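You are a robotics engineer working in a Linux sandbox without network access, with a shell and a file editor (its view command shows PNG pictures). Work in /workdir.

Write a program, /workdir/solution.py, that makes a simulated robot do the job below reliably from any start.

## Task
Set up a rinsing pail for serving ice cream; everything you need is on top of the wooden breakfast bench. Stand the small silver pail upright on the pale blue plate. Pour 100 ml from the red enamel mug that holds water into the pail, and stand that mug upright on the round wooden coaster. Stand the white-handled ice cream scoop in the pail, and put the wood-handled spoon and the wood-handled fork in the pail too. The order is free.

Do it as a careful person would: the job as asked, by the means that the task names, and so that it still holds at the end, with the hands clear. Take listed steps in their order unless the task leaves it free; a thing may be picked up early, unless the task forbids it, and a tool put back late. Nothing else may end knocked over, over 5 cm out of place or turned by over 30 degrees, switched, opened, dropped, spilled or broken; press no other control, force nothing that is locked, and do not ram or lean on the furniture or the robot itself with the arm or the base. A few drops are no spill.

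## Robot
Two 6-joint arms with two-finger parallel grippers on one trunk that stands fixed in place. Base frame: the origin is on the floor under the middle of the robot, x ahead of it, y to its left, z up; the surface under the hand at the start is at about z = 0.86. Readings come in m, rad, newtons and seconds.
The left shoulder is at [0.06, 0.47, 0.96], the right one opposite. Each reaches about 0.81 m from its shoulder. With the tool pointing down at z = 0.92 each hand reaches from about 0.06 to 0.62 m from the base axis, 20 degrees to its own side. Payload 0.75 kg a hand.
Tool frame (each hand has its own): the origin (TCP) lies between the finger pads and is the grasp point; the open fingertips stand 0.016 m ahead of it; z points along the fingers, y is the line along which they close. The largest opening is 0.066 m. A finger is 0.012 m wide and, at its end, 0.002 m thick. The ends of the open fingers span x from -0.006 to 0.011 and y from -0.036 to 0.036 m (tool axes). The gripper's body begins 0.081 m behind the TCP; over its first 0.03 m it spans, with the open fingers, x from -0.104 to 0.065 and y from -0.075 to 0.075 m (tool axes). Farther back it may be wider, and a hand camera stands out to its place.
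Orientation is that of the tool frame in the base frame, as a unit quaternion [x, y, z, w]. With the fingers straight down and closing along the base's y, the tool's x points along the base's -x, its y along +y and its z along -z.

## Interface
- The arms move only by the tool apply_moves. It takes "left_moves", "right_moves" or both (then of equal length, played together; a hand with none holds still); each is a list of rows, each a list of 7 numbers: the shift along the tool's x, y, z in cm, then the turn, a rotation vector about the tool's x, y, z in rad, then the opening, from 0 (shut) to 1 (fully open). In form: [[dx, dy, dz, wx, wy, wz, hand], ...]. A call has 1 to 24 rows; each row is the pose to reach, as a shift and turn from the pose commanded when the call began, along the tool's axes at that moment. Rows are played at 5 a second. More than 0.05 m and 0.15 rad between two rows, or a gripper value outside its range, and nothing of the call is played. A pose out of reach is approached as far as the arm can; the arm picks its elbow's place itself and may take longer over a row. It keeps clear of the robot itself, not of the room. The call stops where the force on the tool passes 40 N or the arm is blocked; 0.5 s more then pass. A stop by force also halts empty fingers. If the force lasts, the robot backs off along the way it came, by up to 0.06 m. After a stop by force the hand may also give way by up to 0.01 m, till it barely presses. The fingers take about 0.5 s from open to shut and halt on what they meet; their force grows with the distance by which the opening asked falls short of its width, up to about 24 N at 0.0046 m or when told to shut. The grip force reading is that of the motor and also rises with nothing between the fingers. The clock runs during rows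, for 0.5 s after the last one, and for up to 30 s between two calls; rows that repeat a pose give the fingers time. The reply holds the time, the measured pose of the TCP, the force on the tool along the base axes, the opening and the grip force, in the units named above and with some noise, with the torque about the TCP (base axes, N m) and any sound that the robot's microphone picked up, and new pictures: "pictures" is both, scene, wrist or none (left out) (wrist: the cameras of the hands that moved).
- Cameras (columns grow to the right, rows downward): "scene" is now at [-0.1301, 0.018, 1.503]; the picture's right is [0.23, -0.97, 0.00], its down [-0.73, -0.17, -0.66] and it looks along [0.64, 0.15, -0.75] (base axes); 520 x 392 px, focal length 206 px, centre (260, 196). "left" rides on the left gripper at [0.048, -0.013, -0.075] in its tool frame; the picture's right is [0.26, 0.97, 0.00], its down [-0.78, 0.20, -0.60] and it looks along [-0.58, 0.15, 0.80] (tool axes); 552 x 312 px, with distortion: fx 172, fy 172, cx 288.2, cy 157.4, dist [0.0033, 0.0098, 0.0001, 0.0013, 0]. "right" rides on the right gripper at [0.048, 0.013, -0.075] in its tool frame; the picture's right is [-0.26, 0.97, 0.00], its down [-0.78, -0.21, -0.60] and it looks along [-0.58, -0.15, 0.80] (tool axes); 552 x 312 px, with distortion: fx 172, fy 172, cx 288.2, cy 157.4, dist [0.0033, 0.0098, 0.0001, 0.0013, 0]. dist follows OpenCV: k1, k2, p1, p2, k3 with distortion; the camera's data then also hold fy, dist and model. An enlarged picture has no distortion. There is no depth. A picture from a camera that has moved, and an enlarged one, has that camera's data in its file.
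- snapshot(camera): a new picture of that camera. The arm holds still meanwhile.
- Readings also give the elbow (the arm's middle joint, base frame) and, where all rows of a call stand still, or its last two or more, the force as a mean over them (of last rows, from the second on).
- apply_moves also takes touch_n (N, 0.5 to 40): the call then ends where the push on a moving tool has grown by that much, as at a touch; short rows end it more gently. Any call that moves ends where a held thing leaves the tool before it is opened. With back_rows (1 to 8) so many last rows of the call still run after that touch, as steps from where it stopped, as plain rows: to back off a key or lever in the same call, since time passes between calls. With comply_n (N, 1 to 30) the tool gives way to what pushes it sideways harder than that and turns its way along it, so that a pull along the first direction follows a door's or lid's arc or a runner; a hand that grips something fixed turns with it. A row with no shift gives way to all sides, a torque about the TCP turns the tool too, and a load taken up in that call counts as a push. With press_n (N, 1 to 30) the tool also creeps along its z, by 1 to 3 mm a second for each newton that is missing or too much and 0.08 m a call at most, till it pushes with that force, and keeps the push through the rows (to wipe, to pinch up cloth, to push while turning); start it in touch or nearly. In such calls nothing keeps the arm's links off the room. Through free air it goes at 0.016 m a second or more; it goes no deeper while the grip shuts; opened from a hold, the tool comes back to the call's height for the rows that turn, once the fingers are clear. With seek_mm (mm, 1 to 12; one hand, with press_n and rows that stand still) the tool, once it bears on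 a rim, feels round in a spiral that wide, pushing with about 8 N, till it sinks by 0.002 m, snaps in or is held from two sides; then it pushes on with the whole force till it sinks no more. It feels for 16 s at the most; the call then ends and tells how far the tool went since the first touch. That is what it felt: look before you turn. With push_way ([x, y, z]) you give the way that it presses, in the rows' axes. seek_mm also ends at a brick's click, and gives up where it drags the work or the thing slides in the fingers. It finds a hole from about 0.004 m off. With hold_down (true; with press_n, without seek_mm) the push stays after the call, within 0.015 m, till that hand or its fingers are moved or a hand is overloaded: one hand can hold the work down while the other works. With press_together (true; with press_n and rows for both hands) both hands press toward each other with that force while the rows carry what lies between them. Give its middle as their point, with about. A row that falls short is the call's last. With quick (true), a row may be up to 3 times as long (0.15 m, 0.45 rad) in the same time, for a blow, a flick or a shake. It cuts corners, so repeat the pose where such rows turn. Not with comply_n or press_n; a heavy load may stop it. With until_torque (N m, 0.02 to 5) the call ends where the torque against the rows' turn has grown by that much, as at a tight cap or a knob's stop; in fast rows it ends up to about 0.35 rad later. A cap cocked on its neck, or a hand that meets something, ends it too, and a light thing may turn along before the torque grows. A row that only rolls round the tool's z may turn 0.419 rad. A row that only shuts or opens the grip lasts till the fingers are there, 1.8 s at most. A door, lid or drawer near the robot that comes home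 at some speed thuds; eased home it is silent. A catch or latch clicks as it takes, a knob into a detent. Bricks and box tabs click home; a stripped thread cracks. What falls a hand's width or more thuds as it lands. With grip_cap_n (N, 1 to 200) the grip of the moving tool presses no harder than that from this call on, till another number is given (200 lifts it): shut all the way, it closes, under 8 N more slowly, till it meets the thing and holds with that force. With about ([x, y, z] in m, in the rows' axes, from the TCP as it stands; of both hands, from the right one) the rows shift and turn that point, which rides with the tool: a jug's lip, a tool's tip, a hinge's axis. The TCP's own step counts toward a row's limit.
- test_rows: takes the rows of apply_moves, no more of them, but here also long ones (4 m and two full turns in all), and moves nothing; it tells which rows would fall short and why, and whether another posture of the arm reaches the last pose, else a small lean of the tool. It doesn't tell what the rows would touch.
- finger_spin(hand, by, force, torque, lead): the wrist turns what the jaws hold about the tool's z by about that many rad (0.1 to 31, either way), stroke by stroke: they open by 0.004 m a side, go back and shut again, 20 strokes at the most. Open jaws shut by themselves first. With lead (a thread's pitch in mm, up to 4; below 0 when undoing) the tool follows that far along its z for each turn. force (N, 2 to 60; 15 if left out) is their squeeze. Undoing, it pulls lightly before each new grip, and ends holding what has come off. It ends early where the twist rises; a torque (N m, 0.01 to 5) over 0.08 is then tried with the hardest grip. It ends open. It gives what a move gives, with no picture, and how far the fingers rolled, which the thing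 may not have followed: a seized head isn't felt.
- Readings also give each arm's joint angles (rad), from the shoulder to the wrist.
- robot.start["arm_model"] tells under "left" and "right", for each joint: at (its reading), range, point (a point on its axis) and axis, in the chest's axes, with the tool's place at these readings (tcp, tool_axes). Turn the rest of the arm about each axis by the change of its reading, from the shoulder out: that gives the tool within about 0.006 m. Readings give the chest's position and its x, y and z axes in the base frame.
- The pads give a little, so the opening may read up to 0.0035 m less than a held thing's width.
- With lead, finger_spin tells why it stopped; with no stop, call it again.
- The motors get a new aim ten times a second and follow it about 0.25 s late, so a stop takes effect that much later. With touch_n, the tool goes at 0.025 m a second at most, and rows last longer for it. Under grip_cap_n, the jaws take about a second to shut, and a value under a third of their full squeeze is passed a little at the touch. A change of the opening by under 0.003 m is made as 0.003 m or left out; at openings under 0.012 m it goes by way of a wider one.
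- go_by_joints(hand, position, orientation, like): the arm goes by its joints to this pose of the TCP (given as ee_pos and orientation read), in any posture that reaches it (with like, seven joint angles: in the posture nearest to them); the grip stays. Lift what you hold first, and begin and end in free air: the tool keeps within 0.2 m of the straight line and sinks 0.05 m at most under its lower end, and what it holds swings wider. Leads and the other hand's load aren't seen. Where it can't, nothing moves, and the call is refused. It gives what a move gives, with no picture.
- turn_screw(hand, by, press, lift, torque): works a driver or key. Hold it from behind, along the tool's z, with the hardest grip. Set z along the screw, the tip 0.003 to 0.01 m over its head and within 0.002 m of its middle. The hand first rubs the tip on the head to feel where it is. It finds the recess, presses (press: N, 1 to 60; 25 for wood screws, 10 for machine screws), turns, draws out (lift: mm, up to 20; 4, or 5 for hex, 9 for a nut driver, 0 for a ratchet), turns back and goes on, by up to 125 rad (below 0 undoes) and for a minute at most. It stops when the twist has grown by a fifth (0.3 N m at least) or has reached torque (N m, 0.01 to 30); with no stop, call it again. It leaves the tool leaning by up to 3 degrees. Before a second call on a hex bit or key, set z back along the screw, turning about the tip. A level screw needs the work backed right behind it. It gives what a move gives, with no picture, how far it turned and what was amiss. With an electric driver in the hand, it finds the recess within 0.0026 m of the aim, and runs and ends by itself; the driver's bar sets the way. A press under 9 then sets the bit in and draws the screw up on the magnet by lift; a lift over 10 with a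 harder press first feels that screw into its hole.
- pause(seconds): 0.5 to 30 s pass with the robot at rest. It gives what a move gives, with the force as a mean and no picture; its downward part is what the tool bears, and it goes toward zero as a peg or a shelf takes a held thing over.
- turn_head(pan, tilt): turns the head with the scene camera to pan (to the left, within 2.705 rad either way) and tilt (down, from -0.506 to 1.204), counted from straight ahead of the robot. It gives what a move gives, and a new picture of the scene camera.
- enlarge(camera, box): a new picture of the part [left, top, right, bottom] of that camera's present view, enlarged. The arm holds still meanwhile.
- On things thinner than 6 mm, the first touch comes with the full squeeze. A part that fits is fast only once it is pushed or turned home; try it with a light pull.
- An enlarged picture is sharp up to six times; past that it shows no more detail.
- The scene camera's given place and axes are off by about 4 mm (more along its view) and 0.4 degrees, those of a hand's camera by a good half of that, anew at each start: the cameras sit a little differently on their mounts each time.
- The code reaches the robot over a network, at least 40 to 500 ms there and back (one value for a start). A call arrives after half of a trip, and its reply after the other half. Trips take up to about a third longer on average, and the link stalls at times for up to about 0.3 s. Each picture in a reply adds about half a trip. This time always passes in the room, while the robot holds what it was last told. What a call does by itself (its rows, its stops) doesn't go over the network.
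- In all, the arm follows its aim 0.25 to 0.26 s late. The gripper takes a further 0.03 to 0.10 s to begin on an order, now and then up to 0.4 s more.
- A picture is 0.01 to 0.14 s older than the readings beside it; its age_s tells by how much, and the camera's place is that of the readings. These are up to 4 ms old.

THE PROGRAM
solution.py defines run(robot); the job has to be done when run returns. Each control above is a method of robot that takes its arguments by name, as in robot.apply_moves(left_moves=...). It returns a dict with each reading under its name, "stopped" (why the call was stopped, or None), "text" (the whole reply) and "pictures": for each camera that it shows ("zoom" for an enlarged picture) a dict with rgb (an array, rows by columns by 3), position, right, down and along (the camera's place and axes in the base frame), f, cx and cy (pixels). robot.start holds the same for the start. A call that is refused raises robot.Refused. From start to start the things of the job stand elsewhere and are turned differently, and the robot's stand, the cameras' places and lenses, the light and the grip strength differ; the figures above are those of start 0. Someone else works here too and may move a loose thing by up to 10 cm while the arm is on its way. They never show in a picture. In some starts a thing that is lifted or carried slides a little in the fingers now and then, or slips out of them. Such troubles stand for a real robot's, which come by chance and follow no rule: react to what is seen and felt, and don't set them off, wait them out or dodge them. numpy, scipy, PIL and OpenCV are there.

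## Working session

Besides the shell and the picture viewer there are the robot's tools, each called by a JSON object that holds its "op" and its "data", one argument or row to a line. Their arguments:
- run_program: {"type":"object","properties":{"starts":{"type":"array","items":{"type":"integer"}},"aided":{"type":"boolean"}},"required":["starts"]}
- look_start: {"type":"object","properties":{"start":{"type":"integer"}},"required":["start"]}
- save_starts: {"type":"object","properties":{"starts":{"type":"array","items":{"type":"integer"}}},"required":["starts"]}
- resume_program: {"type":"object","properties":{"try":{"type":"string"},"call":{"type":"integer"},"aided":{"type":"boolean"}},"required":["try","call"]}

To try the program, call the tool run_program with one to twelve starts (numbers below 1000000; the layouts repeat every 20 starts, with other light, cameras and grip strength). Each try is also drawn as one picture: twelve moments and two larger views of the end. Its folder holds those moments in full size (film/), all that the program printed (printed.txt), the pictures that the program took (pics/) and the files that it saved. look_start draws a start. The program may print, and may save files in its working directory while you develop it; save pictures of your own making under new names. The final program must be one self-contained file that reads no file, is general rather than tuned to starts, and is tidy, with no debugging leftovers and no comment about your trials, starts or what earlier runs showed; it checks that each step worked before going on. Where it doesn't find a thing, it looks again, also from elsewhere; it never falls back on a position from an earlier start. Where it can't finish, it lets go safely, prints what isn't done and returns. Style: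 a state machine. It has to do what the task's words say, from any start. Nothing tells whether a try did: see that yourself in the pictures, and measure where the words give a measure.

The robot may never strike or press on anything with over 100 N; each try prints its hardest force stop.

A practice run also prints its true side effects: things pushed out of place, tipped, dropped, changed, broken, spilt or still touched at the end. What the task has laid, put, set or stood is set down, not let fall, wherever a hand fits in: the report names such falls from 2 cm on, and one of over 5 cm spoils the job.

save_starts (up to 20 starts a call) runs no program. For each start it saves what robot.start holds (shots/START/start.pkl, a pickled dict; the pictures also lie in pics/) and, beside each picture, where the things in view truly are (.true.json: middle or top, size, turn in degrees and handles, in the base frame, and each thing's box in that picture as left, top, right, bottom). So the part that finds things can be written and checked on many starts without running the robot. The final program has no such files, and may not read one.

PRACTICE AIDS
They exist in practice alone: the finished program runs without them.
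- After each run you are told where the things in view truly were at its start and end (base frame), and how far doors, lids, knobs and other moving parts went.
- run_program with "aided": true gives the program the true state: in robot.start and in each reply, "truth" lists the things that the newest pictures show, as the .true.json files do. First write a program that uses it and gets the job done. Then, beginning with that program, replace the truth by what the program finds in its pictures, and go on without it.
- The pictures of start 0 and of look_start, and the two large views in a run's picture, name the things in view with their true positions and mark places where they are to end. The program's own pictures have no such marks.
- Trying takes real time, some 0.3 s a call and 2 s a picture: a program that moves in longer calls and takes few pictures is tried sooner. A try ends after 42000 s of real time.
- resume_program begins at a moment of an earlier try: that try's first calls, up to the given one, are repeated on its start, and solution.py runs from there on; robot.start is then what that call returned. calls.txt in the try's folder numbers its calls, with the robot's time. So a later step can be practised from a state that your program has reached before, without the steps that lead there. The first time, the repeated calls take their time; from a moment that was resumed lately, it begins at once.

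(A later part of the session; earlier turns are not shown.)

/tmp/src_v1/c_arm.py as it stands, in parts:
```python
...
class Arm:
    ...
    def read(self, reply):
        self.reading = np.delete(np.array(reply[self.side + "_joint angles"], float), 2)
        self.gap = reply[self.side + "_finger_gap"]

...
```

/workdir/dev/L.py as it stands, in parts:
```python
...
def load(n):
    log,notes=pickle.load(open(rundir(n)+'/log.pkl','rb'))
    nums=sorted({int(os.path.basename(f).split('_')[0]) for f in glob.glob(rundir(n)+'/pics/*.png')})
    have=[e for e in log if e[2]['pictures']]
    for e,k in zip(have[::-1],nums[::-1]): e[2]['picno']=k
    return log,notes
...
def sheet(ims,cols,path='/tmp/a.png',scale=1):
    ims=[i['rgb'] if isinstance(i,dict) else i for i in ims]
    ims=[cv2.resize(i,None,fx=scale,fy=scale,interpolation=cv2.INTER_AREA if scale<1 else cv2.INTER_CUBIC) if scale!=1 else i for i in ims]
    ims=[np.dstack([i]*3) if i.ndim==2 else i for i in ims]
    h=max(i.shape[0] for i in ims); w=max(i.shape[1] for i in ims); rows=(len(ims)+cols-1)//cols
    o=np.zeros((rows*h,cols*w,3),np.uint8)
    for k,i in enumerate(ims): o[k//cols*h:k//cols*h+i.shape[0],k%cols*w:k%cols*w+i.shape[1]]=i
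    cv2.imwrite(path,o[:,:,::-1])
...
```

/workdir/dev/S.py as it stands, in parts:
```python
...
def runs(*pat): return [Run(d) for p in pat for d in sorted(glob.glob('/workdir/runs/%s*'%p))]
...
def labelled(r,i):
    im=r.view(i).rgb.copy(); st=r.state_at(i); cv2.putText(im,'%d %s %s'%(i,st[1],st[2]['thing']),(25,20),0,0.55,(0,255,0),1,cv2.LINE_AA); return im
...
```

```bash
cd /workdir && cat src/e_find.py src/f_things.py
```

```text
def ramp(value, zero, one):
    return np.clip((value - zero) / (one - zero), 0, 1).astype(np.float32)


class Colours:
    """How much each pixel of a picture looks like each material, judged against the bench's wood."""

    def __init__(self, rgb):
        red, green, blue = np.moveaxis(blur(rgb, 0.6) + 4, -1, 0)
        wood = (red > 70) & (red > 1.25 * blue) & (green > 1.1 * blue) & (green > 0.6 * red) & (red < 2.8 * blue)
        if wood.sum() < 200:
            wood = red > 0
        coolness = np.log(blue / red)
        coolness = 1 - coolness / min(-0.3, np.median(coolness[wood]))
        hue = np.log(green / blue) / np.maximum(np.log(red / blue), 0.1)
        tinge = hue - np.median(hue[wood])
        self.shade = np.log(blur(rgb, 0.6) + 15)
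        self.light = light = green / np.median(green[wood])
        self.grey = ramp(coolness, 0.35, 0.7) * ramp(light, 0.06, 0.1)
        self.pale = self.grey * ramp(light, 0.35, 0.7)
        self.red = ramp(green / red, 0.58, 0.45) * ramp((green - blue) / red, 0.3, 0.2)
        self.brown = ramp(light, 1.2, 0.8) * ramp(coolness, 0.8, 0.5) * ramp(hue, 0.2, 0.3) * ramp(tinge, 0.0, -0.07)
        self.wood = ramp(np.abs(coolness + 0.2), 0.95, 0.8) * ramp(light, 0.15, 0.25) * ramp(np.abs(tinge), 0.25, 0.15)


def ring_candidates(view, z, radius, area, count=10, step=0.002):
    """Middles of the level circles at height z along which the picture's edges run best."""
    grid = Grid(area[0] - radius, area[1] + radius, area[2] - radius, area[3] + radius, step)
    rgb, valid = grid.plan(view, z)
    shade = np.log(blur(rgb, 0.6) + 15)
    slope = cv2.Sobel(shade, -1, 0, 1) / 8 + 1j * cv2.Sobel(shade, -1, 1, 0) / 8
    edges = valid * (slope ** 2).sum(-1) / ((np.abs(slope) ** 2).sum(-1) + 0.1 ** 2)
    n = int(radius / step) + 4
    offset = np.arange(-n, n + 1)[:, None] + 1j * np.arange(-n, n + 1) + 1e-9
    band = np.exp(-0.5 * (np.abs(offset) - radius / step) ** 2)
    kernel = band / band.sum() * (offset / np.abs(offset)) ** 2
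    score = sum(cv2.filter2D(part(edges).astype(np.float32), -1, part(kernel), borderType=cv2.BORDER_CONSTANT)
                for part in (np.real, np.imag))
    rows, columns = np.nonzero(score == cv2.dilate(score, disc(6)))
    best = np.argsort(-score[rows, columns])[:count]
    return grid.place(rows[best], columns[best], z)


def search(score, guesses, steps):
    """Narrows in on the parameters with the best score(parameters, slack). Gives that score and them."""
    random = np.random.default_rng(0)
    for width in (3, 2.5, 2, 1.5, 1, 0.7, 0.5, 0.3, 0.2, 0):
        scores = score(guesses, 0.0014 + 0.0005 * width)
        order = np.argsort(-scores)[:12]
        best = guesses[order]
        guesses = np.r_[best, np.resize(best, (240, len(steps))) + width * random.normal(0, steps, (240, len(steps)))]
    return scores[order[0]], best[0]


def edge(view, points, across):
    """How clearly, from 0 to 1, the colour differs on the two sides of points."""
    step = view.at(view.colours.shade, points + across) - view.at(view.colours.shade, points - across)
    step = np.linalg.norm(step - 0.6 * step.mean(-1, keepdims=True), axis=-1)
    return step / np.hypot(step, 0.15)


def outward(view, curves):
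    """The directions in which curves that run anticlockwise are crossed in the picture."""
    return unit(np.cross(curves - view.pose.p, np.gradient(curves, axis=1)))


def seen_mean(view, points, values):
    """The mean of values over the points that are seen; it counts for less where these are few."""
    seen = view.sees(points)
    return (values * seen).sum(1) / np.maximum(seen.sum(1), 0.3 * seen.shape[1])


def around(point, reach):
    return point[0] - reach, point[0] + reach, point[1] - reach, point[1] + reach


# ---------------------------------------------------------------- the things of the job

class Thing:
    """Something to be found. score(view, poses, slack) tells how well a batch of poses matches a picture."""

    ON_BENCH = np.array([0.001, 0.001, 0, 0, 0, 0.012])
    name, hollow, enough, pose = "", False, 0.0, None

    @property
    def points(self):
        return self.pose.map(self.cloud)

    def refine(self, view, pose, pivot=None, steps=ON_BENCH):
        """The best match near a pose, which moves in such steps along and about the pivot's axes: score and pose."""
        pivot = pivot or pose
        rest = pivot.inverse() @ pose

        def score(guesses, slack):
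            return self.score(view, nudge(pivot, guesses * steps) @ rest, slack) - 2e-4 * (guesses ** 2).sum(1)

        best, guess = search(score, np.zeros((1, 6)), steps > 0)
        return best, nudge(pivot, guess * steps) @ rest


class Round(Thing):
    """Its pose has the origin in the middle of its foot."""

    radius = foot_radius = height = 0.0

    def __init__(self):
        wall = [(self.radius_at(z), z) for z in np.linspace(0, self.height, int(self.height / 0.006) + 2)]
        face = [] if self.hollow else [(r, self.height) for r in np.arange(0.005, self.radius, 0.01)]
        self.cloud = np.concatenate([ring(r, int(1000 * r), z) for r, z in wall + face])

    @property
    def middle(self):
        return self.pose.map(UP * self.height / 2)

    @property
    def top(self):
        return self.pose.map(UP * self.height)

    def radius_at(self, z):
        return self.foot_radius + (self.radius - self.foot_radius) * z / self.height

    def rim(self, view, poses):
        rim = poses.map(ring(self.radius, 60, self.height))
        return rim, outward(view, rim)

    def outline(self, view, poses):
        """Points down one side of the wall as it is seen, round the foot, and up the other side."""
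        eye, run = poses.inverse().map([view.pose.p]), np.linspace(-1.85, 1.85, 36)
        spread = np.arccos(np.minimum(self.radius_at(eye[..., 2]) / apart(eye, 0), 0.9))
        z = self.height * np.maximum(np.abs(run) - 1, 0)[:, None]
        outline = poses.map(self.radius_at(z) * heading(bearing(eye) + spread * np.clip(run, -1, 1)) + z * UP)
        return outline, outward(view, outline)

    def match(self, view, area, ground):
        """The best match of the thing standing in an area at the height ground(point): its score and pose."""
        tops = ring_candidates(view, BENCH_Z + self.height + 0.005 * self.hollow, self.radius, area)
        poses = Pose([view.at_height(view.project(top), ground(top) + self.height) - self.height * UP for top in tops])
        likely = np.argsort(-self.score(view, poses, 0.003))[:3]
        return max((self.refine(view, poses[i]) for i in likely), key=first)

    def rim_grasps(self, sides, pitches, depth, radius):
        """Tool poses that pinch the wall from above, on these sides of the thing."""
        side, pitch, flip = combinations(sides, pitches, (0, math.pi)).T
        slope = (self.radius - self.foot_radius) / self.height
        rim = Pose(R=rot_z(side)) @ Pose([radius, 0, self.height], rot_y(math.pi + slope) @ rot_z(flip + math.pi / 2))
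        return (self.pose @ rim @ Pose(depth * UP, rot_y(pitch))).backed(FINGERTIP)


class Plate(Round):
    name, radius, foot_radius, height, enough = "plate", 0.1, 0.1, 0.013, 0.3

    def score(self, view, poses, slack):
        rim, out = self.rim(view, poses)
        inside, outside = (view.at(view.colours.grey, rim + side * out) for side in (-0.005, 0.01))
        return seen_mean(view, rim, edge(view, rim, slack * out) * inside * (1 - 0.7 * outside))


class Coaster(Round):
    name, radius, foot_radius, height, enough = "coaster", 0.044, 0.046, 0.009, 0.3

    def score(self, view, poses, slack):
        c, (rim, out) = view.colours, self.rim(view, poses)
        inner, outer = rim - (0.0015 + slack) * out, rim + (0.0015 + slack) * out
        bark, beside = view.at(c.light, rim), np.maximum(view.at(c.light, outer), view.at(c.light, outer - self.height * UP))
        face = ramp(bark / view.at(c.light, inner), 0.9, 0.2) * view.at(c.wood, rim - 0.006 * out)
        return seen_mean(view, rim, ramp(bark / beside, 0.95, 0.4) * np.where(view.sees(inner), face, 0.6))


class Pail(Round):
    name, radius, foot_radius, height, enough = "pail", 0.0675, 0.054, 0.1, 0.3
    hollow, floor, opening, wall = True, 0.004, 0.036, 0.004

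    def score(self, view, poses, slack):
        def fit(curve, out):
            grey = view.at(view.colours.grey, curve - 0.006 * out)
            return seen_mean(view, curve, edge(view, curve, slack * out) * (0.4 + 0.6 * grey))

        from_above = apart(view.pose.p, poses.p[0]) < 2 * self.radius
        rim = fit(*self.rim(view, poses))
        return rim if from_above else np.sqrt(rim * fit(*self.outline(view, poses)))

    def grasps(self):
        return self.rim_grasps(all_round(16), (-0.5, -0.25, 0, 0.25, 0.5), 0.028, 0.0635)


class Mug(Round):
    """Its x axis points to the handle."""

    name, radius, foot_radius, height, enough = "mug", 0.036, 0.036, 0.075, 0.3
    hollow, bore, floor, opening, wall = True, 0.0325, 0.005, 0.03, 0.0035
    ML_PER_METRE, EMPTY_LEVEL, CLING = 3630, 0.0098, 0.031
    HANDLE = np.array([[0.036 + 0.034 * math.sin(a), 0, 0.04 + 0.021 * math.cos(a)] for a in np.linspace(0.2, 2.9, 16)])

    def __init__(self):
        super().__init__()
        self.body, self.cloud = self.cloud, np.r_[self.cloud, self.HANDLE + (0.005, 0, 0)]

    def score(self, view, poses, slack):
        """The metal bead along the rim, and red enamel below it."""
        red, (bead, out) = view.colours.red, self.rim(view, poses)
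        sides = [(bead + 0.0019 * side * out, (slack - 0.0006) * side * out) for side in (-1, 1)]
        fit = sum(edge(view, at, step) * (1 - view.at(red, at - step)) for at, step in sides) / 2
        wall = poses.map(ring(self.bore, 30, self.height - 0.013))
        return seen_mean(view, bead, fit) * ramp(seen_mean(view, wall, view.at(red, wall)), 0.1, 0.45)

    def match(self, view, area, ground):
        score, pose = super().match(view, area, ground)
        turned = pose @ Pose(R=rot_z(all_round(72)))
        handles, body = turned.map(self.HANDLE), pose.map(self.body)
        beside = view.behind((body + view.pose.p) / 2, 0.002).sees(handles)
        return score, turned[((view.at(view.colours.red, handles) - 0.5) * beside).sum(1).argmax()]

    def water(self, view, pose):
        """The millilitres in the mug, from the water line on its far wall, or None if that is not seen."""
        levels = np.arange(0.006, self.height - 0.009, 0.0002)
        eye = pose.inverse().map(view.pose.p)
        foot = self.bore * heading(bearing(-eye) + np.linspace(-0.9, 0.9, 41))
        lines = foot + np.multiply.outer(levels[:, None] - foot @ pose.R[2] / pose.R[2, 2], UP)
        at_rim = lines + (eye - lines) * (self.height - lines[..., 2:]) / (eye[2] - lines[..., 2:])
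        shown = (view.sees(pose.map(lines)) & (apart(at_rim, 0) < self.bore - 0.001))[:-8]
        redness = view.at(view.colours.shade, pose.map(lines)) @ (0.4, -0.5, -0.5)
        step = (np.clip(redness[8:] - redness[:-8], -0.6, 0.6) * shown).sum(1) / (shown.sum(1) + 4)
        if step.max() < 0.12:
            return None
        near = np.clip(step - 0.6 * step.max(), 0, None) * (np.abs(np.arange(len(step)) - step.argmax()) < 10)
        return self.ML_PER_METRE * (np.average(levels[4:-4], weights=near) - self.EMPTY_LEVEL)

    def tilt_keeping(self, millilitres):
        """The tilt at which just that much stays in the mug."""
        tilts, across = np.linspace(0.05, 1.55, 200), np.linspace(-1, 1, 201)
        depth = np.maximum(self.height - self.floor - np.outer(np.tan(tilts), self.bore * (1 + across)), 0)
        kept = 1e6 * math.pi * self.bore ** 2 * np.average(depth, axis=1, weights=np.sqrt(1 - across ** 2))
        return np.interp(-millilitres, -kept, tilts) + self.CLING

    def grasps(self):
        return self.rim_grasps(np.radians([-90, -70, 70, 90]), [0], 0.022, 0.0343)


class Utensil(Thing):
    """A long thing. Its pose has the origin at the handle's end and x toward the working end."""

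    def __init__(self, name, sections, parts, wooden, holds, enough):
        self.name, self.wooden, self.holds, self.enough = name, wooden, holds, enough
        self.sections = np.array(sections) / 1000
        self.length, self.height = self.sections[-1, 0], self.sections[:, 2].max()
        self.wall = 2 * self.section(holds[0])[0]
        self.opening = self.wall + 0.024
        self.along = np.arange(0.003, self.length - 0.002, 0.004)
        self.wide, self.thick, rise = self.section(self.along)
        self.spine = np.c_[self.along, 0 * rise, rise]
        self.part = np.searchsorted(parts, self.along)
        self.ends = np.outer([0, self.length] + [parts[0]] * wooden, [1, 0, 0])
        self.cloud = np.concatenate([self.spine + np.c_[0 * rise, y * self.wide, z * self.thick] for y, z, _ in ring(1, 8)])

    @property
    def middle(self):
        return self.pose.map([self.length / 2, 0, 0])

    def section(self, along):
        """Half the width, half the thickness and the rise of the middle, that far from the handle's end."""
        return [np.interp(along, self.sections[:, 0], column) for column in (self.sections[:, 1:] / (2, 2, 1)).T]

    def score(self, view, poses, slack):
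        """Outline and colour of handle, neck and working end; the worst of these parts counts most."""
        c, (x, y, z) = view.colours, poses.R.transpose(2, 0, 1)[:, :, None]
        spine, ends = poses.map(self.spine), poses.map(self.ends)
        across = unit(np.cross(x, spine - view.pose.p))
        half = across * np.hypot(self.wide * (across * y).sum(-1), self.thick * (across * z).sum(-1))[..., None]

        def colour(points):
            return np.where(self.wooden & (self.part == 0), view.at(c.brown, points), view.at(c.pale, points))

        fit = sum(edge(view, spine + side * half, slack * across)
                  * (0.4 + 0.6 * colour(spine + side * (half - slack * across))) for side in (-1, 1)) / 2
        fit *= 0.3 + 0.7 * np.maximum(colour(spine - 0.3 * half), colour(spine + 0.3 * half))
        weights = view.sees(spine) * (self.part == np.arange(3)[:, None, None])
        mean = seen_mean(view, spine, fit)
        worst = (((fit * weights).sum(2) + mean) / (weights.sum(2) + 1)).min(0)
        return (0.6 * mean + 0.4 * worst) * (0.8 + 0.2 * np.where(view.sees(ends), edge(view, ends, slack * x), 0.6).mean(1))

    def match(self, view, area, ground):
        """The best match of the thing lying flat in an area: its score and pose."""
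        c, grid, z = view.colours, Grid(*area, 0.003), BENCH_Z + self.height / 2
        pale = view.at(c.pale, grid.points(z))
        ridge = (blur(pale, 1) - blur(pale, 6)) * (pale > 0.5) * view.sees(grid.points(z))
        necks = grid.place(*np.nonzero(ridge >= min(0.2, ridge.max())), z)[::2]
        neck = self.along[self.part == 1].mean()
        rough = sum(view.at(c.brown if self.wooden and not part else c.pale, necks[:, None] + ring(along - neck, 120))
                    for along, part in zip(self.along[2::4], self.part[2::4]))
        i, j = np.unravel_index(np.argsort(-rough, axis=None)[:3000], rough.shape)

        def lying(guess):
            return Pose(guess * LEVEL + z * UP, rot_z(guess[..., 2])) @ Pose([-neck, 0, 0])

        score, best = search(lambda guesses, slack: self.score(view, lying(guesses), slack),
                             np.c_[necks[i, :2], all_round(120)[j]], (0.001, 0.001, 0.012))
        return score, lying(best)

    def grasps(self):
        """Tool poses that pinch the handle from above, with the fingertips just over the bench."""
        hold, pitch, flip = combinations(self.holds, (-0.75, -0.5, -0.25, 0, 0.25, 0.5, 0.75), (0, math.pi)).T
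        tips = np.c_[hold, 0 * hold, -0.4 * self.height + 0.006 * np.abs(np.sin(pitch))]
        return (self.pose @ Pose(tips, rot_y(math.pi + pitch) @ rot_z(flip))).backed(FINGERTIP)

    def leaning(self, pail, stance, air=0.0):
        """Poses with the working end on the pail's floor; stance: its x and y, the side leant to, the roll."""
        x, y, side, roll = stance.T
        head = self.length - 0.8 * self.height
        foot = np.c_[x, y, np.full(len(x), pail.floor + 0.7 * self.height)]
        rest = (pail.radius - 0.6 * self.height - air) * heading(side) + pail.height * UP
        down = unit(foot - rest)
        return pail.pose @ Pose(foot, rot_z(bearing(down)) @ rot_y(-np.arcsin(down[:, 2])) @ rot_x(roll)) @ Pose([-head, 0, 0])


def make_utensils():
    handle = [(0, 14, 8, 0), (79, 14, 8, 0), (81, 9, 2, 0)]
    scoop = [(0, 10, 10, 0), (8, 21, 21, 0), (30, 25, 25, 0), (70, 26, 26, 0), (115, 15, 15, 0), (142, 16, 16, 0),
             (148, 34, 16, 7), (166, 48, 22, 6), (184, 34, 16, 7), (190, 10, 4, 11)]
    bowl = [(128, 9, 2, 0), (132, 24, 4, 1), (139, 36, 6, 1), (148, 41, 8, 1), (158, 36, 6, 1), (165, 24, 4, 1), (169, 6, 2, 1)]
    tines = [(129, 9, 2, 0), (131, 23, 2, 0), (190, 23, 2, 0)]
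    return [Utensil("scoop", scoop, (0.08, 0.142), wooden=False, holds=(0.035, 0.05), enough=0.46),
            Utensil("fork", handle + tines, (0.08, 0.13), wooden=True, holds=(0.022, 0.04), enough=0.6),
            Utensil("spoon", handle + bowl, (0.08, 0.128), wooden=True, holds=(0.018, 0.03), enough=0.6)]
```

```bash
cd /workdir && cat src/g_plan.py src/h_job.py
```

```text
# ---------------------------------------------------------------- planning

def box(low, high):
    points = combinations(*(np.linspace(a, b, round((b - a) / 0.018) + 1) for a, b in zip(low, high)))
    return points[((points == low) | (points == high)).any(1)]


@functools.lru_cache(maxsize=None)
def hand_cloud(gap):
    """Points on fingers, rail, body and camera mounts, in the tool's frame."""
    fingers = [(x * (0.006 + min(0.014, (0.2 + 0.1 * x) * back)), side * (gap / 2 + y * min(0.032, 0.002 + 0.55 * back)),
                FINGERTIP - back)
               for back, x, y, side in combinations(np.arange(0, 0.1, 0.008), (-1, 0, 1), (0, 1), (-1, 1))]
    return np.r_[fingers, box((-0.035, -0.075, -0.11), (0.035, 0.075, -0.081)),
                 box((-0.035, -0.04, -0.23), (0.035, 0.04, -0.12)), box((-0.104, -0.025, -0.15), (-0.045, 0.025, -0.095)),
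                 box((0.04, -0.035, -0.13), (0.07, 0.035, -0.068))]


class Space:
    """What is in the way of a hand and its load."""

    def __init__(self, things, back):
        self.tree = cKDTree(np.concatenate([thing.pose.map(thing.cloud) for thing in things] + [np.zeros((1, 3))]))
        self.back = back

    def clearance(self, points):
        """How near points come to a thing of the job, up to 4 cm."""
        return np.minimum(self.tree.query(points, distance_upper_bound=0.04)[0], 0.04).min(-1)

    def intrusion(self, points):
        """How deep points reach among the other things, which stand behind those of the job."""
        return np.clip(np.minimum(points[..., 0] - self.back, BENCH_Z + 0.11 - points[..., 2]), 0, None).max(-1)

    def cost(self, points, least=0.003):
        clearance = self.clearance(points)
        return np.where(clearance < least, np.inf, 0.008 / (clearance + 1e-6)) + 30 * self.intrusion(points)


def strain(arm, *poses):
    """The cost of taking poses one after the other: high near the arm's limits, endless beyond them."""
    joints = np.array([arm.chain.inverse(pose) for pose in poses])
    room = np.min([arm.chain.room(q) for q in joints], 0)
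    smooth = np.abs(np.diff(joints, axis=0)).max((0, -1)) < 0.9
    return np.where((room > 0.06) & smooth, 0.15 / np.clip(room, 0.06, 0.5), np.inf)


def turning(arm, start, end, limit):
    most = np.abs(arm.chain.inverse(end) - arm.chain.inverse(start)).max(-1)
    return np.where(most < limit, 0.15 * most, np.inf)


def cheapest(rough, extra):
    """The least of rough[i] + extra(i) and its index; extra is never negative, and asked for only where needed."""
    best = np.inf, None
    for i in np.argsort(rough)[:200]:
        if rough[i] >= best[0]:
            break
        best = min(best, (rough[i] + extra(i), i), key=lambda pair: pair[0])
    return best


class Errand:
    """Taking a thing to a goal: which arm does it, how it holds the thing, and where it lets go."""

    HOVER = 0.065

    def __init__(self, thing, goal, world):
        self.thing, self.goal, self.world = thing, goal, world
        self.arm = self.hold = None
        self.rise = 0.024 if thing.hollow else 0.125 if goal else 0.04
        self.limit = 2.7 if thing.hollow else np.inf

    @property
    def grasp(self):
        return self.thing.pose @ self.hold.inverse()

    def hover(self, tool):
        return tool.backed(self.HOVER) if self.thing.hollow else tool.shifted(self.HOVER * UP)

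    def places(self):
        """The poses in which the thing may be left, and their costs."""
        thing, goal = self.thing, self.goal
        if thing.hollow:
            poses, costs = Pose(goal.top, rot_z(all_round(24))), 0.0
        elif goal:
            feet = np.r_[ring(0.02, 8), ring(0, 1)]
            stances = [(x, y, side, roll) for x, y, _ in feet for side in all_round(18) for roll in all_round(12)]
            poses = thing.leaning(goal, np.array(stances), 0.01).shifted(0.002 * UP)
            costs = 1.5 * np.maximum(0, np.arcsin(-poses.R[:, 2, 0]) - 0.9)
        else:
            x, y, yaw = combinations(np.linspace(self.world.front + 0.06, self.world.back - 0.1, 4),
                                     np.linspace(-0.06, 0.06, 5), all_round(16)).T
            poses = Pose(np.c_[x, y, 0 * x + BENCH_Z], rot_z(yaw)) @ Pose([-thing.holds[0], 0, thing.height / 2])
            costs = np.where(poses.map([[thing.length, 0, 0]])[:, 0, 0] > self.world.front, 0.0, np.inf)
        space = self.world.space(thing, goal if thing.hollow else None)
        costs += space.cost(np.concatenate([poses.shifted(z * UP).map(thing.cloud[::5]) for z in np.arange(0, self.rise, 0.025)], 1))
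        return poses[np.isfinite(costs)], costs[np.isfinite(costs)]

    def best_release(self, arm, hold, start, places, costs, space):
        tools = places @ hold.inverse()
        costs = (costs + strain(arm, tools.shifted(self.rise * UP), tools, tools.backed(0.05))
                 + turning(arm, start, tools, self.limit))
        cost, i = cheapest(costs, lambda j: space.cost(tools[j].map(hand_cloud(self.thing.opening)), 0.006))
        return cost, None if i is None else tools[i]

    def release(self):
        """The tool's pose for letting go of the thing as it is held now."""
        tool = self.best_release(self.arm, self.hold, self.arm.pose, *self.places(), self.world.space(self.thing))[1]
        if tool is None:
            raise Setback("no way to set the %s down" % self.thing.name)
        return tool

    def plan(self, arms, whim):
        """Chooses arm and hold, the more at random the greater whim is. Gives their cost."""
        thing, space, places = self.thing, self.world.space(self.thing), self.places()
        grasps = thing.grasps()
        holds = grasps.inverse() @ thing.pose
        near = space.cost(grasps.map(hand_cloud(thing.opening)))
        costs = np.concatenate([near + strain(arm, self.hover(grasps), grasps, grasps.shifted(0.04 * UP)) for arm in arms])
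        choices = list(itertools.product(arms, range(len(near))))

        def rest(k):
            arm, i = choices[k]
            return self.best_release(arm, holds[i], grasps[i], *places, space)[0]

        cost, k = cheapest(costs + whim * np.random.random(len(costs)), rest) if len(places[1]) else (np.inf, None)
        if k is not None:
            self.arm, self.hold = choices[k][0], holds[choices[k][1]]
        return cost


class Pour:
    """Tilting the held mug over the pail, about the lip that lies opposite the fingers."""

    TILTS = np.linspace(0, 1.55, 12)
    SETBACK, HEIGHT = 0.014, 0.038

    def __init__(self, errand, pail):
        self.errand, self.mug, self.pail = errand, errand.thing, pail
        arm, sides = errand.arm, all_round(24)
        tools = [self.tool(np.full(len(sides), tilt), sides) for tilt in self.TILTS]
        costs = strain(arm, *tools) + turning(arm, arm.pose, tools[0], errand.limit)
        if not np.isfinite(costs.min()):
            raise Setback("no way to tilt the mug over the pail")
        self.side = sides[costs.argmin()]

    def tool(self, tilt, side):
        hand, height = self.errand.hold.inverse(), np.interp(tilt, (0.0, 0.6), (0.065, self.HEIGHT))
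        middle = Pose(self.pail.top - self.SETBACK * heading(side) + np.multiply.outer(height, UP), rot_z(side) @ rot_y(tilt))
        return middle @ Pose(-UP * self.mug.height / 2, rot_z(math.pi - bearing(hand.p))) @ hand

    def tilt(self, start, end, turn):
        arm = self.errand.arm
        arm.follow(lambda t: arm.solve(self.tool(start + t * (end - start), self.side)), turn=turn)


# ---------------------------------------------------------------- the job

class World:
    """Where the things were last seen."""

    AREA = (0.12, 0.64, -0.6, 0.8)

    def __init__(self):
        self.plate, self.coaster, self.pail, self.mug = Plate(), Coaster(), Pail(), Mug()
        self.utensils = make_utensils()
        self.things = [self.plate, self.coaster, self.pail, self.mug] + self.utensils
        self.front = self.back = 0.0

    def ground(self, point):
        mats = [mat for mat in (self.plate, self.coaster) if mat.pose and apart(point, mat.top) < mat.radius]
        return max([BENCH_Z] + [mat.top[2] for mat in mats])

    def space(self, *left_out):
        return Space([thing for thing in self.things if thing.pose and thing not in left_out], self.back)

    def locate(self, thing, view, area=AREA):
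        score, pose = thing.match(view, area, self.ground if thing.hollow else lambda point: BENCH_Z)
        if score >= thing.enough:
            thing.pose = pose
        return score >= thing.enough

    def inside(self, utensil):
        return utensil.pose is not None and utensil.pose.R[2, 0] < -0.2


class Job:
    """The state machine: each state is a method that returns the next one."""

    def __init__(self, robot):
        self.robot = robot
        self.arms = Arm(robot, "left"), Arm(robot, "right")
        self.eyes, self.world = Eyes(robot, self.arms), World()
        self.errand, self.setbacks = None, collections.Counter()
        self.filling, self.poured = None, 0.0

    def run(self):
        state = self.prepare
        while state:
            try:
                state = state()
            except (Setback, self.robot.Refused) as trouble:
                print("setback in", state.__name__, self.errand and self.errand.thing.name, len(self.robot.log), trouble)
                self.setbacks["all"] += 1
                state = self.recover if self.setbacks["all"] < 7 else None

    def recover(self):
        arm = self.errand.arm
        self.eyes.hand_view(arm)
        self.eyes.close_up(arm.pose.p, 700)
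        if arm.opening == 0 and arm.gap > 0.002:
            return self.carry
        arm.grip(self.errand.thing.opening)
        return self.withdraw

    def prepare(self):
        for arm in self.arms:
            arm.jump(arm.PARK)
        self.eyes.turn_head(*self.eyes.HEAD)
        self.eyes.bench = self.eyes.survey()
        for arm in self.arms:
            for posture in self.eyes.POSTURES:
                arm.swing(posture)
                self.eyes.calibrate(arm)
            arm.jump(arm.PARK)
        return self.inspect

    def inspect(self):
        world = self.world
        self.eyes.bench = view = self.eyes.survey()
        for thing in world.things:
            if thing in world.utensils and world.inside(thing):
                continue
            if not world.locate(thing, view):
                print("not seen:", thing.name)
        world.back = max([world.back] + [thing.pose.map(thing.cloud)[:, 0].max() + 0.015 for thing in world.things])
        world.front = min(thing.middle[0] for thing in world.things) - 0.03
        return self.choose

    def choose(self):
        world = self.world
        todo = [(world.pail, world.plate)] if apart(world.pail.top, world.plate.top) > 0.03 else []
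        todo += [(world.mug, world.coaster)] if apart(world.mug.top, world.coaster.top) > 0.012 else []
        todo += [(utensil, world.pail) for utensil in world.utensils if not world.inside(utensil)]
        if not todo:
            return None
        self.errand = Errand(*todo[0], world)
        if self.errand.thing is world.mug:
            view = self.eyes.close_up(world.mug.top, 2400)
            world.mug.pose = world.mug.fit_bead(view, world.mug.pose)[1]
            self.filling = world.mug.water(view, world.mug.pose)
        print("plan", self.errand.thing.name, self.errand.plan(self.arms, 0), self.filling)
        return self.approach

    def travel(self, arm, target, load=np.zeros((0, 3)), left_out=None):
        space, start, end = self.world.space(left_out), arm.joints, arm.solve(target)
        cloud = np.r_[hand_cloud(0.04), load]
        for arch in np.arange(0, 0.8, 0.1):
            points = arm.chain.forward(arched(start, end, arch, np.linspace(0, 1, 40))).map(cloud)
            free = np.minimum(space.clearance(points), points[..., 2].min(1) - BENCH_Z) - space.intrusion(points + (0.03, 0, -0.03))
            if np.all(free >= np.minimum(0.03, np.minimum(free[0] + np.linspace(0, 0.2, 40), free[-1] + np.linspace(0.2, 0, 40)) - 0.004)):
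                break
        arm.swing(end, arch)

    def approach(self):
        errand = self.errand
        arm, thing = errand.arm, errand.thing
        arm.opening = thing.opening / arm.MAX_GAP
        self.travel(arm, errand.hover(errand.grasp))
        self.eyes.calibrate(arm)
        moved = []
        for view in (self.eyes.hand_view(arm), self.eyes.close_up(thing.middle, 1000)):
            score, pose = thing.match(view, around(thing.middle, 0.1), self.world.ground)
            moved.append(pose is None or score < 0.6 * thing.enough or apart(pose.p, thing.pose.p) > 0.008)
            print("   seen %.2f" % score, pose and pose.gap(thing.pose))
        if all(moved):
            raise Setback("moved")
        return self.take

    def take(self):
        errand = self.errand
        arm, thing, grasp = errand.arm, errand.thing, errand.grasp
        arm.line(errand.hover(grasp).toward(grasp, 0.35), speed=0.06)
        arm.settle(errand.hover(grasp).toward(grasp, 0.35))
        if thing.height < 0.015:
            arm.line(grasp.shifted(0.006 * UP), speed=0.05)
            print("landed", arm.land(grasp, 0.013), arm.pose.p - grasp.p)
        else:
            arm.line(grasp, speed=0.05)
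        self.eyes.hand_view(arm)
        arm.grip(thing.wall + 0.009)
        arm.grip(0, 3)
        if arm.gap < thing.wall - 0.004 or arm.gap < 0.0015:
            raise Setback("missed")
        errand.hold = arm.pose.inverse() @ thing.pose.shifted(grasp.R[:, 1] * (grasp.R[:, 1] @ (arm.pose.p - grasp.p)))
        arm.loaded = thing.hollow
        arm.line(arm.pose.shifted(0.025 * UP), speed=0.05)
        self.eyes.hand_view(arm)
        self.eyes.close_up(thing.middle + 0.025 * UP, 1000)
        return self.pour if thing is self.world.mug and not self.poured else self.carry

    def bear(self, target):
        errand = self.errand
        arm, thing, hold = errand.arm, errand.thing, errand.hold
        space, start, end = self.world.space(thing), arm.pose @ hold, target @ hold
        for z in max(start.p[2], end.p[2]) + np.arange(0, 0.13, 0.005):
            first, last = (pose.shifted((z - pose.p[2]) * UP) for pose in (start, end))
            free = space.clearance(first.toward(last, np.linspace(0, 1, 20)).map(thing.cloud))
            if free.min() > 0.018:
                break
        arm.line(first @ hold.inverse(), hold, speed=0.07)
        arm.line(last @ hold.inverse(), hold, speed=0.08, turn=0.4)
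        arm.line(target, speed=0.06)
        arm.settle(target)

    def gauge(self):
        errand, mug = self.errand, self.world.mug
        arm = errand.arm
        arm.wait(1.0)
        self.eyes.hand_view(arm)

    def pour(self):
        errand, mug = self.errand, self.world.mug
        pour = Pour(errand, self.world.pail)
        self.bear(pour.tool(0.0, pour.side))
        self.eyes.close_up(self.world.pail.top, 1000)
        self.gauge()
        first, last = mug.tilt_keeping(self.filling) - 0.1, mug.tilt_keeping(self.filling - WANTED_ML)
        print("tilt", np.degrees([pour.side, first, last]))
        pour.tilt(0, first, 0.3)
        self.poured = 100
        pour.tilt(first, last, 0.35)
        errand.arm.wait(2)
        self.eyes.close_up(self.world.pail.top, 1000)
        pour.tilt(last, 0, 0.4)
        self.gauge()
        return self.carry

    def carry(self):
        errand = self.errand
        arm, thing = errand.arm, errand.thing
        release = errand.release()
        over = release.shifted(errand.rise * UP)
        if thing.hollow:
            self.bear(over)
        else:
            arm.line(arm.pose.shifted(0.03 * UP), speed=0.07)
            self.travel(arm, over, errand.hold.map(thing.cloud), thing)
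            arm.settle(over)
        self.eyes.hand_view(arm)
        self.eyes.close_up((arm.pose @ errand.hold).map(thing.cloud).mean(0) - 0.03 * UP, 900)
        if thing.hollow:
            arm.line(release.shifted(0.008 * UP), speed=0.04)
            print("landed", arm.land(release, 0.02), arm.pose.p - release.p)
        else:
            arm.line(release, speed=0.05)
            print("lowered", arm.pose.p - release.p)
            self.eyes.close_up(self.world.pail.top, 900)
        arm.grip(thing.wall + 0.009)
        arm.grip(thing.opening)
        thing.pose = release @ errand.hold
        return self.withdraw

    def withdraw(self):
        arm = self.errand.arm
        arm.loaded = False
        arm.line(arm.pose.backed(0.05), speed=0.06)
        self.travel(arm, arm.chain.forward(arm.PARK + (0.1, 0, 0, 0, 0, 0)))
        arm.jump(arm.PARK)
        self.eyes.close_up(self.world.pail.top, 1300)
        return self.inspect
```

```bash
cd /workdir && cat dev/S.py dev/mk.sh exp/common.py exp/aid.py dev/trace.py dev/inhand.py; ls runs shots | head -60
```

```text
import sys; sys.path.insert(0,'/workdir/dev')
from L import *
import time
for _f in sorted(glob.glob('/workdir/src/*.py')): exec(compile(open(_f).read(),_f,'exec'))
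NAMES={'pail':'ice pail','plate':'dessert plate','mug':'enamel camping mug','coaster':'birch coaster','scoop':'ice cream scoop','spoon':'wood-handled spoon','fork':'wood-handled fork'}
class Run:
    def __init__(s,d):
        s.d=d=rundir(d); s.log,s.notes=load(d); s.name=os.path.basename(d)
        e=[n[2] for n in s.notes if n[1]=='errors']; s.err=e[-1] if e else np.zeros(42)
        s.nt=4
        if len(s.err)==30: s.err=np.r_[s.err[:18],[0]*6,s.err[18:],[0]*6]; s.nt=5
        lay=int(d.split('start')[1].split('_')[0])%20
        T={o['name']:o for o in json.load(open('/workdir/shots/%d/pics/000_scene.true.json'%lay))['things']}
        s.T={k:T[v] for k,v in NAMES.items()}
    def idx(s,tag): return [n[0] for n in s.notes if n[1]==tag]
    def reading(s,i,side):
        while side+'_ee_pos' not in s.log[i][2]: i-=1
        return np.delete(np.array(s.log[i][2][side+'_joint angles']),2)
    def tcp(s,i,side):
        return Chain(side,s.err[Eyes.PART[side]][12:]).forward(s.reading(i,side)+s.err[Eyes.PART[side]][:6])
    def view(s,i):
        v=View(pic(s.d,s.log,i)); cam=s.log[i][1].get('camera','scene')
        if cam=='scene': v.pose=nudge(v.given,s.err[:6])
        else:
            own=s.err[Eyes.PART[cam]]; q=s.reading(i,cam); ch=Chain(cam)
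            v.pose=nudge(s.tcp(i,cam)@ch.forward(q).inverse()@v.given,own[6:12])
        return v
    def survey(s,k=0):
        if s.idx('mosaic'): return stitch([s.view(j) for j in s.idx('mosaic')])
        i=s.idx('survey')[k]; return stitch([s.view(j) for j in range(i-s.nt+1,i+1)])
    def truth(s,i):
        T={o['name']:o for o in s.log[i][2].get('truth',[])}; return {k:T[v] for k,v in NAMES.items() if v in T}
def runs(*pat): return [Run(d) for p in pat for d in sorted(glob.glob('/workdir/runs/%s*'%p))]
def circ(c,r,n=48):
    a=np.linspace(0,2*np.pi,n,endpoint=False); return np.asarray(c)+r*np.c_[np.cos(a),np.sin(a),0*a]
def dots(img,pix,col=(0,255,0),k=1):
    for u,v in (np.asarray(pix).reshape(-1,2)+0.5)*k-0.5:
        if 0<=u<img.shape[1]-1 and 0<=v<img.shape[0]-1: cv2.circle(img,(int(round(u*8)),int(round(v*8))),7,col,-1,cv2.LINE_AA,3)
    return img
class Replay:
    class Refused(Exception): pass
    class Over(BaseException): pass
    def __init__(s,r): s.run=r; s.i=0; s.start=s.reply(0)
    def reply(s,i):
        d=dict(s.run.log[i][2])
        if 'refused' in d: raise s.Refused(d['refused'])
        d['pictures']={c:pic(s.run.d,s.run.log,i,c) for c in d['pictures']}; return d
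    def note(s,*a): pass
    def __getattr__(s,n):
        def g(**k):
            s.i+=1
            if s.i>=len(s.run.log) or s.run.log[s.i][0]!=n: raise s.Over('call %d: %s'%(s.i,n))
            return s.reply(s.i)
        return g
def wrap(a): return (a+math.pi)%(2*math.pi)-math.pi
def _states(s,name=None): return [(n[0],n[2],n[3]) for n in s.notes if n[1]=='state' and name in(None,n[2])]
def _state_at(s,i): return [x for x in s.states() if x[0]<i][-1]
def _pics(s): return [i for i,e in enumerate(s.log) if e[2]['pictures'] and i>0]
Run.states=_states; Run.state_at=_state_at; Run.pics=_pics
def labelled(r,i):
    im=r.view(i).rgb.copy(); st=r.state_at(i); cv2.putText(im,'%d %s %s'%(i,st[1],st[2]['thing']),(25,20),0,0.55,(0,255,0),1,cv2.LINE_AA); return im
def _surveys(s):
    I=[i for i in s.pics() if s.log[i][0]=='enlarge' and abs(s.log[i][2]['pictures']['zoom']['f']-760)<8]
    return [I[k:k+4] for k in range(0,len(I),4)]
def _sv(s,k): return stitch([s.view(j) for j in s.surveys()[k]])
Run.surveys=_surveys; Run.sv=_sv
def crop(v,p,h=90,k=2):
    u,w=v.project(p).astype(int); im=cv2.copyMakeBorder(v.rgb,h,h,h,h,0)[max(w,0):max(w,0)+2*h,max(u,0):max(u,0)+2*h]
    return cv2.resize(im,None,fx=k,fy=k,interpolation=cv2.INTER_CUBIC)
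#!/bin/bash
# usage: mk.sh files...  -> solution.py
cd /workdir; cat "$@" > solution.py; python3 -m py_compile solution.py
import pickle, time, traceback
class Rec:
    def __init__(s, robot):
        s.r=robot; s.start=robot.start; s.Refused=robot.Refused; s.log=[('start',{},s.strip(robot.start))]; s.notes=[]
    def strip(s,r):
        d={k:v for k,v in r.items() if k!='pictures'}
        d['pictures']={c:{a:b for a,b in p.items() if a!='rgb'} for c,p in r.get('pictures',{}).items()}
        return d
    def __getattr__(s,n):
        f=getattr(s.r,n)
        def g(**k):
            try: r=f(**k)
            except s.Refused as e:
                s.log.append((n,k,{'refused':str(e),'pictures':{}})); raise
            s.log.append((n,k,s.strip(r))); return r
        return g
    def note(s,*a): s.notes.append((len(s.log)-1,)+a)
def run(robot):
    np.set_printoptions(precision=4,suppress=True,linewidth=200)
    rec=Rec(robot)
    try: main(rec)
    except Exception: print(traceback.format_exc())
    finally: pickle.dump((rec.log,rec.notes),open('log.pkl','wb'))
NAMES={'pail':'ice pail','plate':'dessert plate','mug':'enamel camping mug','coaster':'birch coaster','scoop':'ice cream scoop','spoon':'wood-handled spoon','fork':'wood-handled fork'}
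def main(robot):
    job=Job(robot)
    def hook(name):
        f=getattr(job,name)
        def g(*a,**k):
            e=job.errand
            robot.note('state',name,dict(errors=job.eyes.errors.copy(),poses={t.name:(t.pose.p,t.pose.R) for t in job.world.things if t.pose},thing=e and e.thing.name,arm=e and e.arm and e.arm.side,hold=e and e.hold and (e.hold.p,e.hold.R)))
            return f(*a,**k)
        g.__name__=name
        setattr(job,name,g)
    for n,f in list(vars(Job).items()):
        if callable(f) and n not in('run','__init__'): hook(n)
    try: job.run()
    finally: robot.note('errors',job.eyes.errors.copy())
# usage: trace.py RUNPAT [from to] : prints calls and changes of the true poses
exec(open('/workdir/dev/S.py').read())
a,b=(int(sys.argv[2]),int(sys.argv[3])) if len(sys.argv)>2 else (1,10**6)
for r in runs(sys.argv[1]):
    last={}
    for i,(n,k,d) in enumerate(r.log):
        ch=[]
        for name,t in r.truth(i).items():
            key=(t['centre'],t['yaw'],t['tilt'],t['foot_top_z'][0])
            if last.get(name)!=key: ch.append('%s %s y%d t%d f%.3f'%((name,)+key)); last[name]=key
        if a<=i<=b and (ch or len(sys.argv)>2):
            st=r.state_at(i); side=st[2]['arm'] or 'left'
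            print(i,'%.1f'%d.get('time_s',0),n[:8],st[1],r.tcp(i,side).p.round(3),d.get(side+'_finger_gap',''),d.get(side+'_force',''),(d.get('stopped') or '')[:70],'|',' ; '.join(ch))
# true centre (and handle) of the held thing in the tool frame, mm; prints changes > 2.5 mm
exec(open('/workdir/dev/S.py').read())
for r in runs(*sys.argv[1:]):
    print('==',r.name); last=None
    for i,(n,k,d) in enumerate(r.log):
        if n!='apply_moves' or 'refused' in d: continue
        side='left' if 'left_moves' in k else 'right'
        if k[side+'_moves'][-1][-1]>0: last=None; continue
        st=r.state_at(i); t=r.truth(i).get(st[2]['thing'])
        if not t: continue
        c=1000*r.tcp(i,side).inverse().map(np.array([t['centre']]+t.get('handles',[])[:1])).ravel()
        if last is None or np.abs(c-last).max()>2.5:
            print(' ' if last is not None else st[2]['thing'],i,st[1],'z%.3f'%r.tcp(i,side).p[2],c.round().astype(int) if last is None else (c-first).round().astype(int),'gap',d[side+'_finger_gap'],'F',d[side+'_gripper_force'],'tilt',t['tilt'],'foot',t['foot_top_z'][0])
            if last is None: first=c
            last=c
runs:
002_start0
003_start1
004_start2
004_start3
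004_start4
005_start0
005_start5
005_start6
005_start7
005_start8
005_start9
006_start0
007_start0
008_start0
009_start0
010_start0
011_start0
012_start0
013_start0
014_start0
015_start0
016_start0
017_start0
017_start1
017_start2
018_start3
018_start4
018_start5
018_start6
018_start7
018_start8
018_start9

shots:
0
1
10
11
12
13
14
15
16
17
18
19
2
3
4
5
6
7
8
9
```

```bash
cd /workdir && ls runs/018_start5 runs/018_start5/film | head -40; cat dev/L.py; cat runs/018_start5/printed.txt | head -60; python3 -c "
import json
for o in json.load(open('shots/5/pics/000_scene.true.json'))['things']: print(o)"
```

```text
runs/018_start5:
calls.txt
film
film.png
log.pkl
pics
printed.txt
solution.py

runs/018_start5/film:
00_0s.png
01_15s.png
02_32s.png
03_53s.png
04_73s.png
05_94s.png
06_123s.png
07_146s.png
08_175s.png
09_210s.png
10_251s.png
11_291s.png
import pickle,glob,cv2,numpy as np,os,json
def rundir(n):
    return sorted(glob.glob('/workdir/runs/%03d_*'%n))[0] if isinstance(n,int) else n
def load(n):
    log,notes=pickle.load(open(rundir(n)+'/log.pkl','rb'))
    nums=sorted({int(os.path.basename(f).split('_')[0]) for f in glob.glob(rundir(n)+'/pics/*.png')})
    have=[e for e in log if e[2]['pictures']]
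    for e,k in zip(have[::-1],nums[::-1]): e[2]['picno']=k
    return log,notes
def pic(n,log,i,cam=None):
    ps=log[i][2]['pictures']; cam=cam or list(ps)[0]
    p=dict(ps[cam]); p['rgb']=cv2.imread('%s/pics/%03d_%s.png'%(rundir(n),log[i][2]['picno'],cam))[:,:,::-1].copy(); return p
def sheet(ims,cols,path='/tmp/a.png',scale=1):
    ims=[i['rgb'] if isinstance(i,dict) else i for i in ims]
    ims=[cv2.resize(i,None,fx=scale,fy=scale,interpolation=cv2.INTER_AREA if scale<1 else cv2.INTER_CUBIC) if scale!=1 else i for i in ims]
    ims=[np.dstack([i]*3) if i.ndim==2 else i for i in ims]
    h=max(i.shape[0] for i in ims); w=max(i.shape[1] for i in ims); rows=(len(ims)+cols-1)//cols
    o=np.zeros((rows*h,cols*w,3),np.uint8)
    for k,i in enumerate(ims): o[k//cols*h:k//cols*h+i.shape[0],k%cols*w:k%cols*w+i.shape[1]]=i
    cv2.imwrite(path,o[:,:,::-1])
np.set_printoptions(precision=4,suppress=True,linewidth=200)
if os.path.exists('/tmp/a.png'): os.remove('/tmp/a.png')
plan pail 1.2910250744756346 None
   seen 0.55 [0.147 0.   ]
   seen 0.96 [0.0005 0.    ]
landed True [ 0.0015 -0.0007 -0.0001]
plan mug 1.2852818409112894 118.28225891047008
   seen 0.67 [0.0041 0.    ]
   seen 0.85 [0.0024 0.0873]
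tilt [60.     42.635  78.8496]
landed True [0.0029 0.0008 0.    ]
not seen: coaster
plan mug inf None
Traceback (most recent call last):
  File "solution.py", line 1260, in run
    try: main(rec)
         ~~~~^^^^^
  File "solution.py", line 1276, in main
    try: job.run()
         ~~~~~~~^^
  File "solution.py", line 1069, in run
    state = state()
  File "solution.py", line 1271, in g
    return f(*a,**k)
  File "solution.py", line 1136, in approach
    arm.opening = thing.opening / arm.MAX_GAP
                                  ^^^^^^^^^^^
AttributeError: 'NoneType' object has no attribute 'MAX_GAP'

{'name': 'ice pail', 'centre': [0.43, -0.03, 0.91], 'size': [0.136, 0.129, 0.1], 'yaw': 90.0, 'tilt': 0, 'foot_top_z': [0.86, 0.96], 'box': [254, 190, 287, 227]}
{'name': 'dessert plate', 'centre': [0.39, 0.15, 0.866], 'size': [0.2, 0.2, 0.013], 'yaw': 90.0, 'tilt': 0, 'foot_top_z': [0.86, 0.873], 'box': [203, 205, 251, 242]}
{'name': 'enamel camping mug', 'centre': [0.446, 0.354, 0.897], 'size': [0.111, 0.072, 0.075], 'yaw': 88.0, 'tilt': 0, 'foot_top_z': [0.86, 0.935], 'handles': [[0.447, 0.403, 0.9]], 'box': [169, 195, 196, 219]}
{'name': 'birch coaster', 'centre': [0.42, 0.568, 0.864], 'size': [0.092, 0.092, 0.009], 'yaw': -40.0, 'tilt': 0, 'foot_top_z': [0.86, 0.869], 'box': [121, 208, 145, 225]}
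{'name': 'ice cream scoop', 'centre': [0.287, 0.386, 0.873], 'size': [0.19, 0.048, 0.026], 'yaw': 88.0, 'tilt': 0, 'foot_top_z': [0.86, 0.886], 'handles': [[0.286, 0.343, 0.873]], 'box': [136, 235, 187, 246]}
{'name': 'wood-handled spoon', 'centre': [0.287, -0.254, 0.864], 'size': [0.041, 0.169, 0.009], 'yaw': 45.0, 'tilt': 0, 'foot_top_z': [0.86, 0.869], 'box': [314, 232, 341, 261]}
{'name': 'wood-handled fork', 'centre': [0.345, -0.147, 0.864], 'size': [0.024, 0.19, 0.009], 'yaw': -86.0, 'tilt': 0, 'foot_top_z': [0.86, 0.869], 'box': [292, 215, 305, 254]}
{'name': 'enamel water jug', 'centre': [0.573, -0.43, 0.945], 'size': [0.163, 0.119, 0.17], 'yaw': -150.0, 'tilt': 0, 'foot_top_z': [0.86, 1.03], 'handles': [[0.509, -0.467, 0.949]], 'box': [336, 158, 375, 201]}
{'name': 'halved orange', 'centre': [0.558, 0.205, 0.892], 'size': [0.076, 0.076, 0.036], 'yaw': 170.0, 'tilt': 0, 'foot_top_z': [0.874, 0.91], 'box': [213, 187, 228, 200]}
{'name': 'halved orange', 'centre': [0.558, 0.295, 0.892], 'size': [0.076, 0.076, 0.036], 'yaw': -150.0, 'tilt': 0, 'foot_top_z': [0.874, 0.91], 'box': [194, 187, 210, 200]}
{'name': 'batter jug', 'centre': [0.583, -0.668, 0.92], 'size': [0.147, 0.103, 0.12], 'yaw': -110.0, 'tilt': 0, 'foot_top_z': [0.86, 0.98], 'handles': [[0.561, -0.731, 0.923]], 'box': [384, 168, 424, 201]}
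{'name': 'stoneware mug', 'centre': [0.561, 0.025, 0.905], 'size': [0.115, 0.076, 0.09], 'yaw': -120.0, 'tilt': 0, 'foot_top_z': [0.86, 0.95], 'handles': [[0.535, -0.02, 0.908]], 'box': [246, 176, 267, 200]}
{'name': 'small cutting board', 'centre': [0.6, 0.25, 0.867], 'size': [0.2, 0.18, 0.014], 'yaw': 90.0, 'tilt': 0, 'foot_top_z': [0.86, 0.874], 'box': [191, 178, 235, 203]}
{'name': 'walnut', 'centre': [0.538, 0.432, 0.881], 'size': [0.033, 0.033, 0.031], 'yaw': 130.0, 'tilt': 0, 'foot_top_z': [0.866, 0.897], 'box': [168, 192, 176, 198]}
{'name': 'ground coffee jar', 'centre': [0.57, -0.23, 0.903], 'size': [0.076, 0.072, 0.085], 'yaw': -90.0, 'tilt': 0, 'foot_top_z': [0.86, 0.945], 'box': [302, 178, 321, 201]}
```

```bash
cd /workdir && cat > /tmp/t.py <<'E'
exec(open('/workdir/dev/S.py').read())
R=runs('017','018')
ims=[]
for r in R:
    I=[i for i in r.pics() if r.log[i][0]=='enlarge' and abs(r.log[i][2]['pictures']['zoom']['f']-1300)<20]
    ims.append(labelled(r,I[-1]))
sheet(ims,4,'/tmp/a.png',0.8)
E
python3 /tmp/t.py
```

```text
(no output)
```

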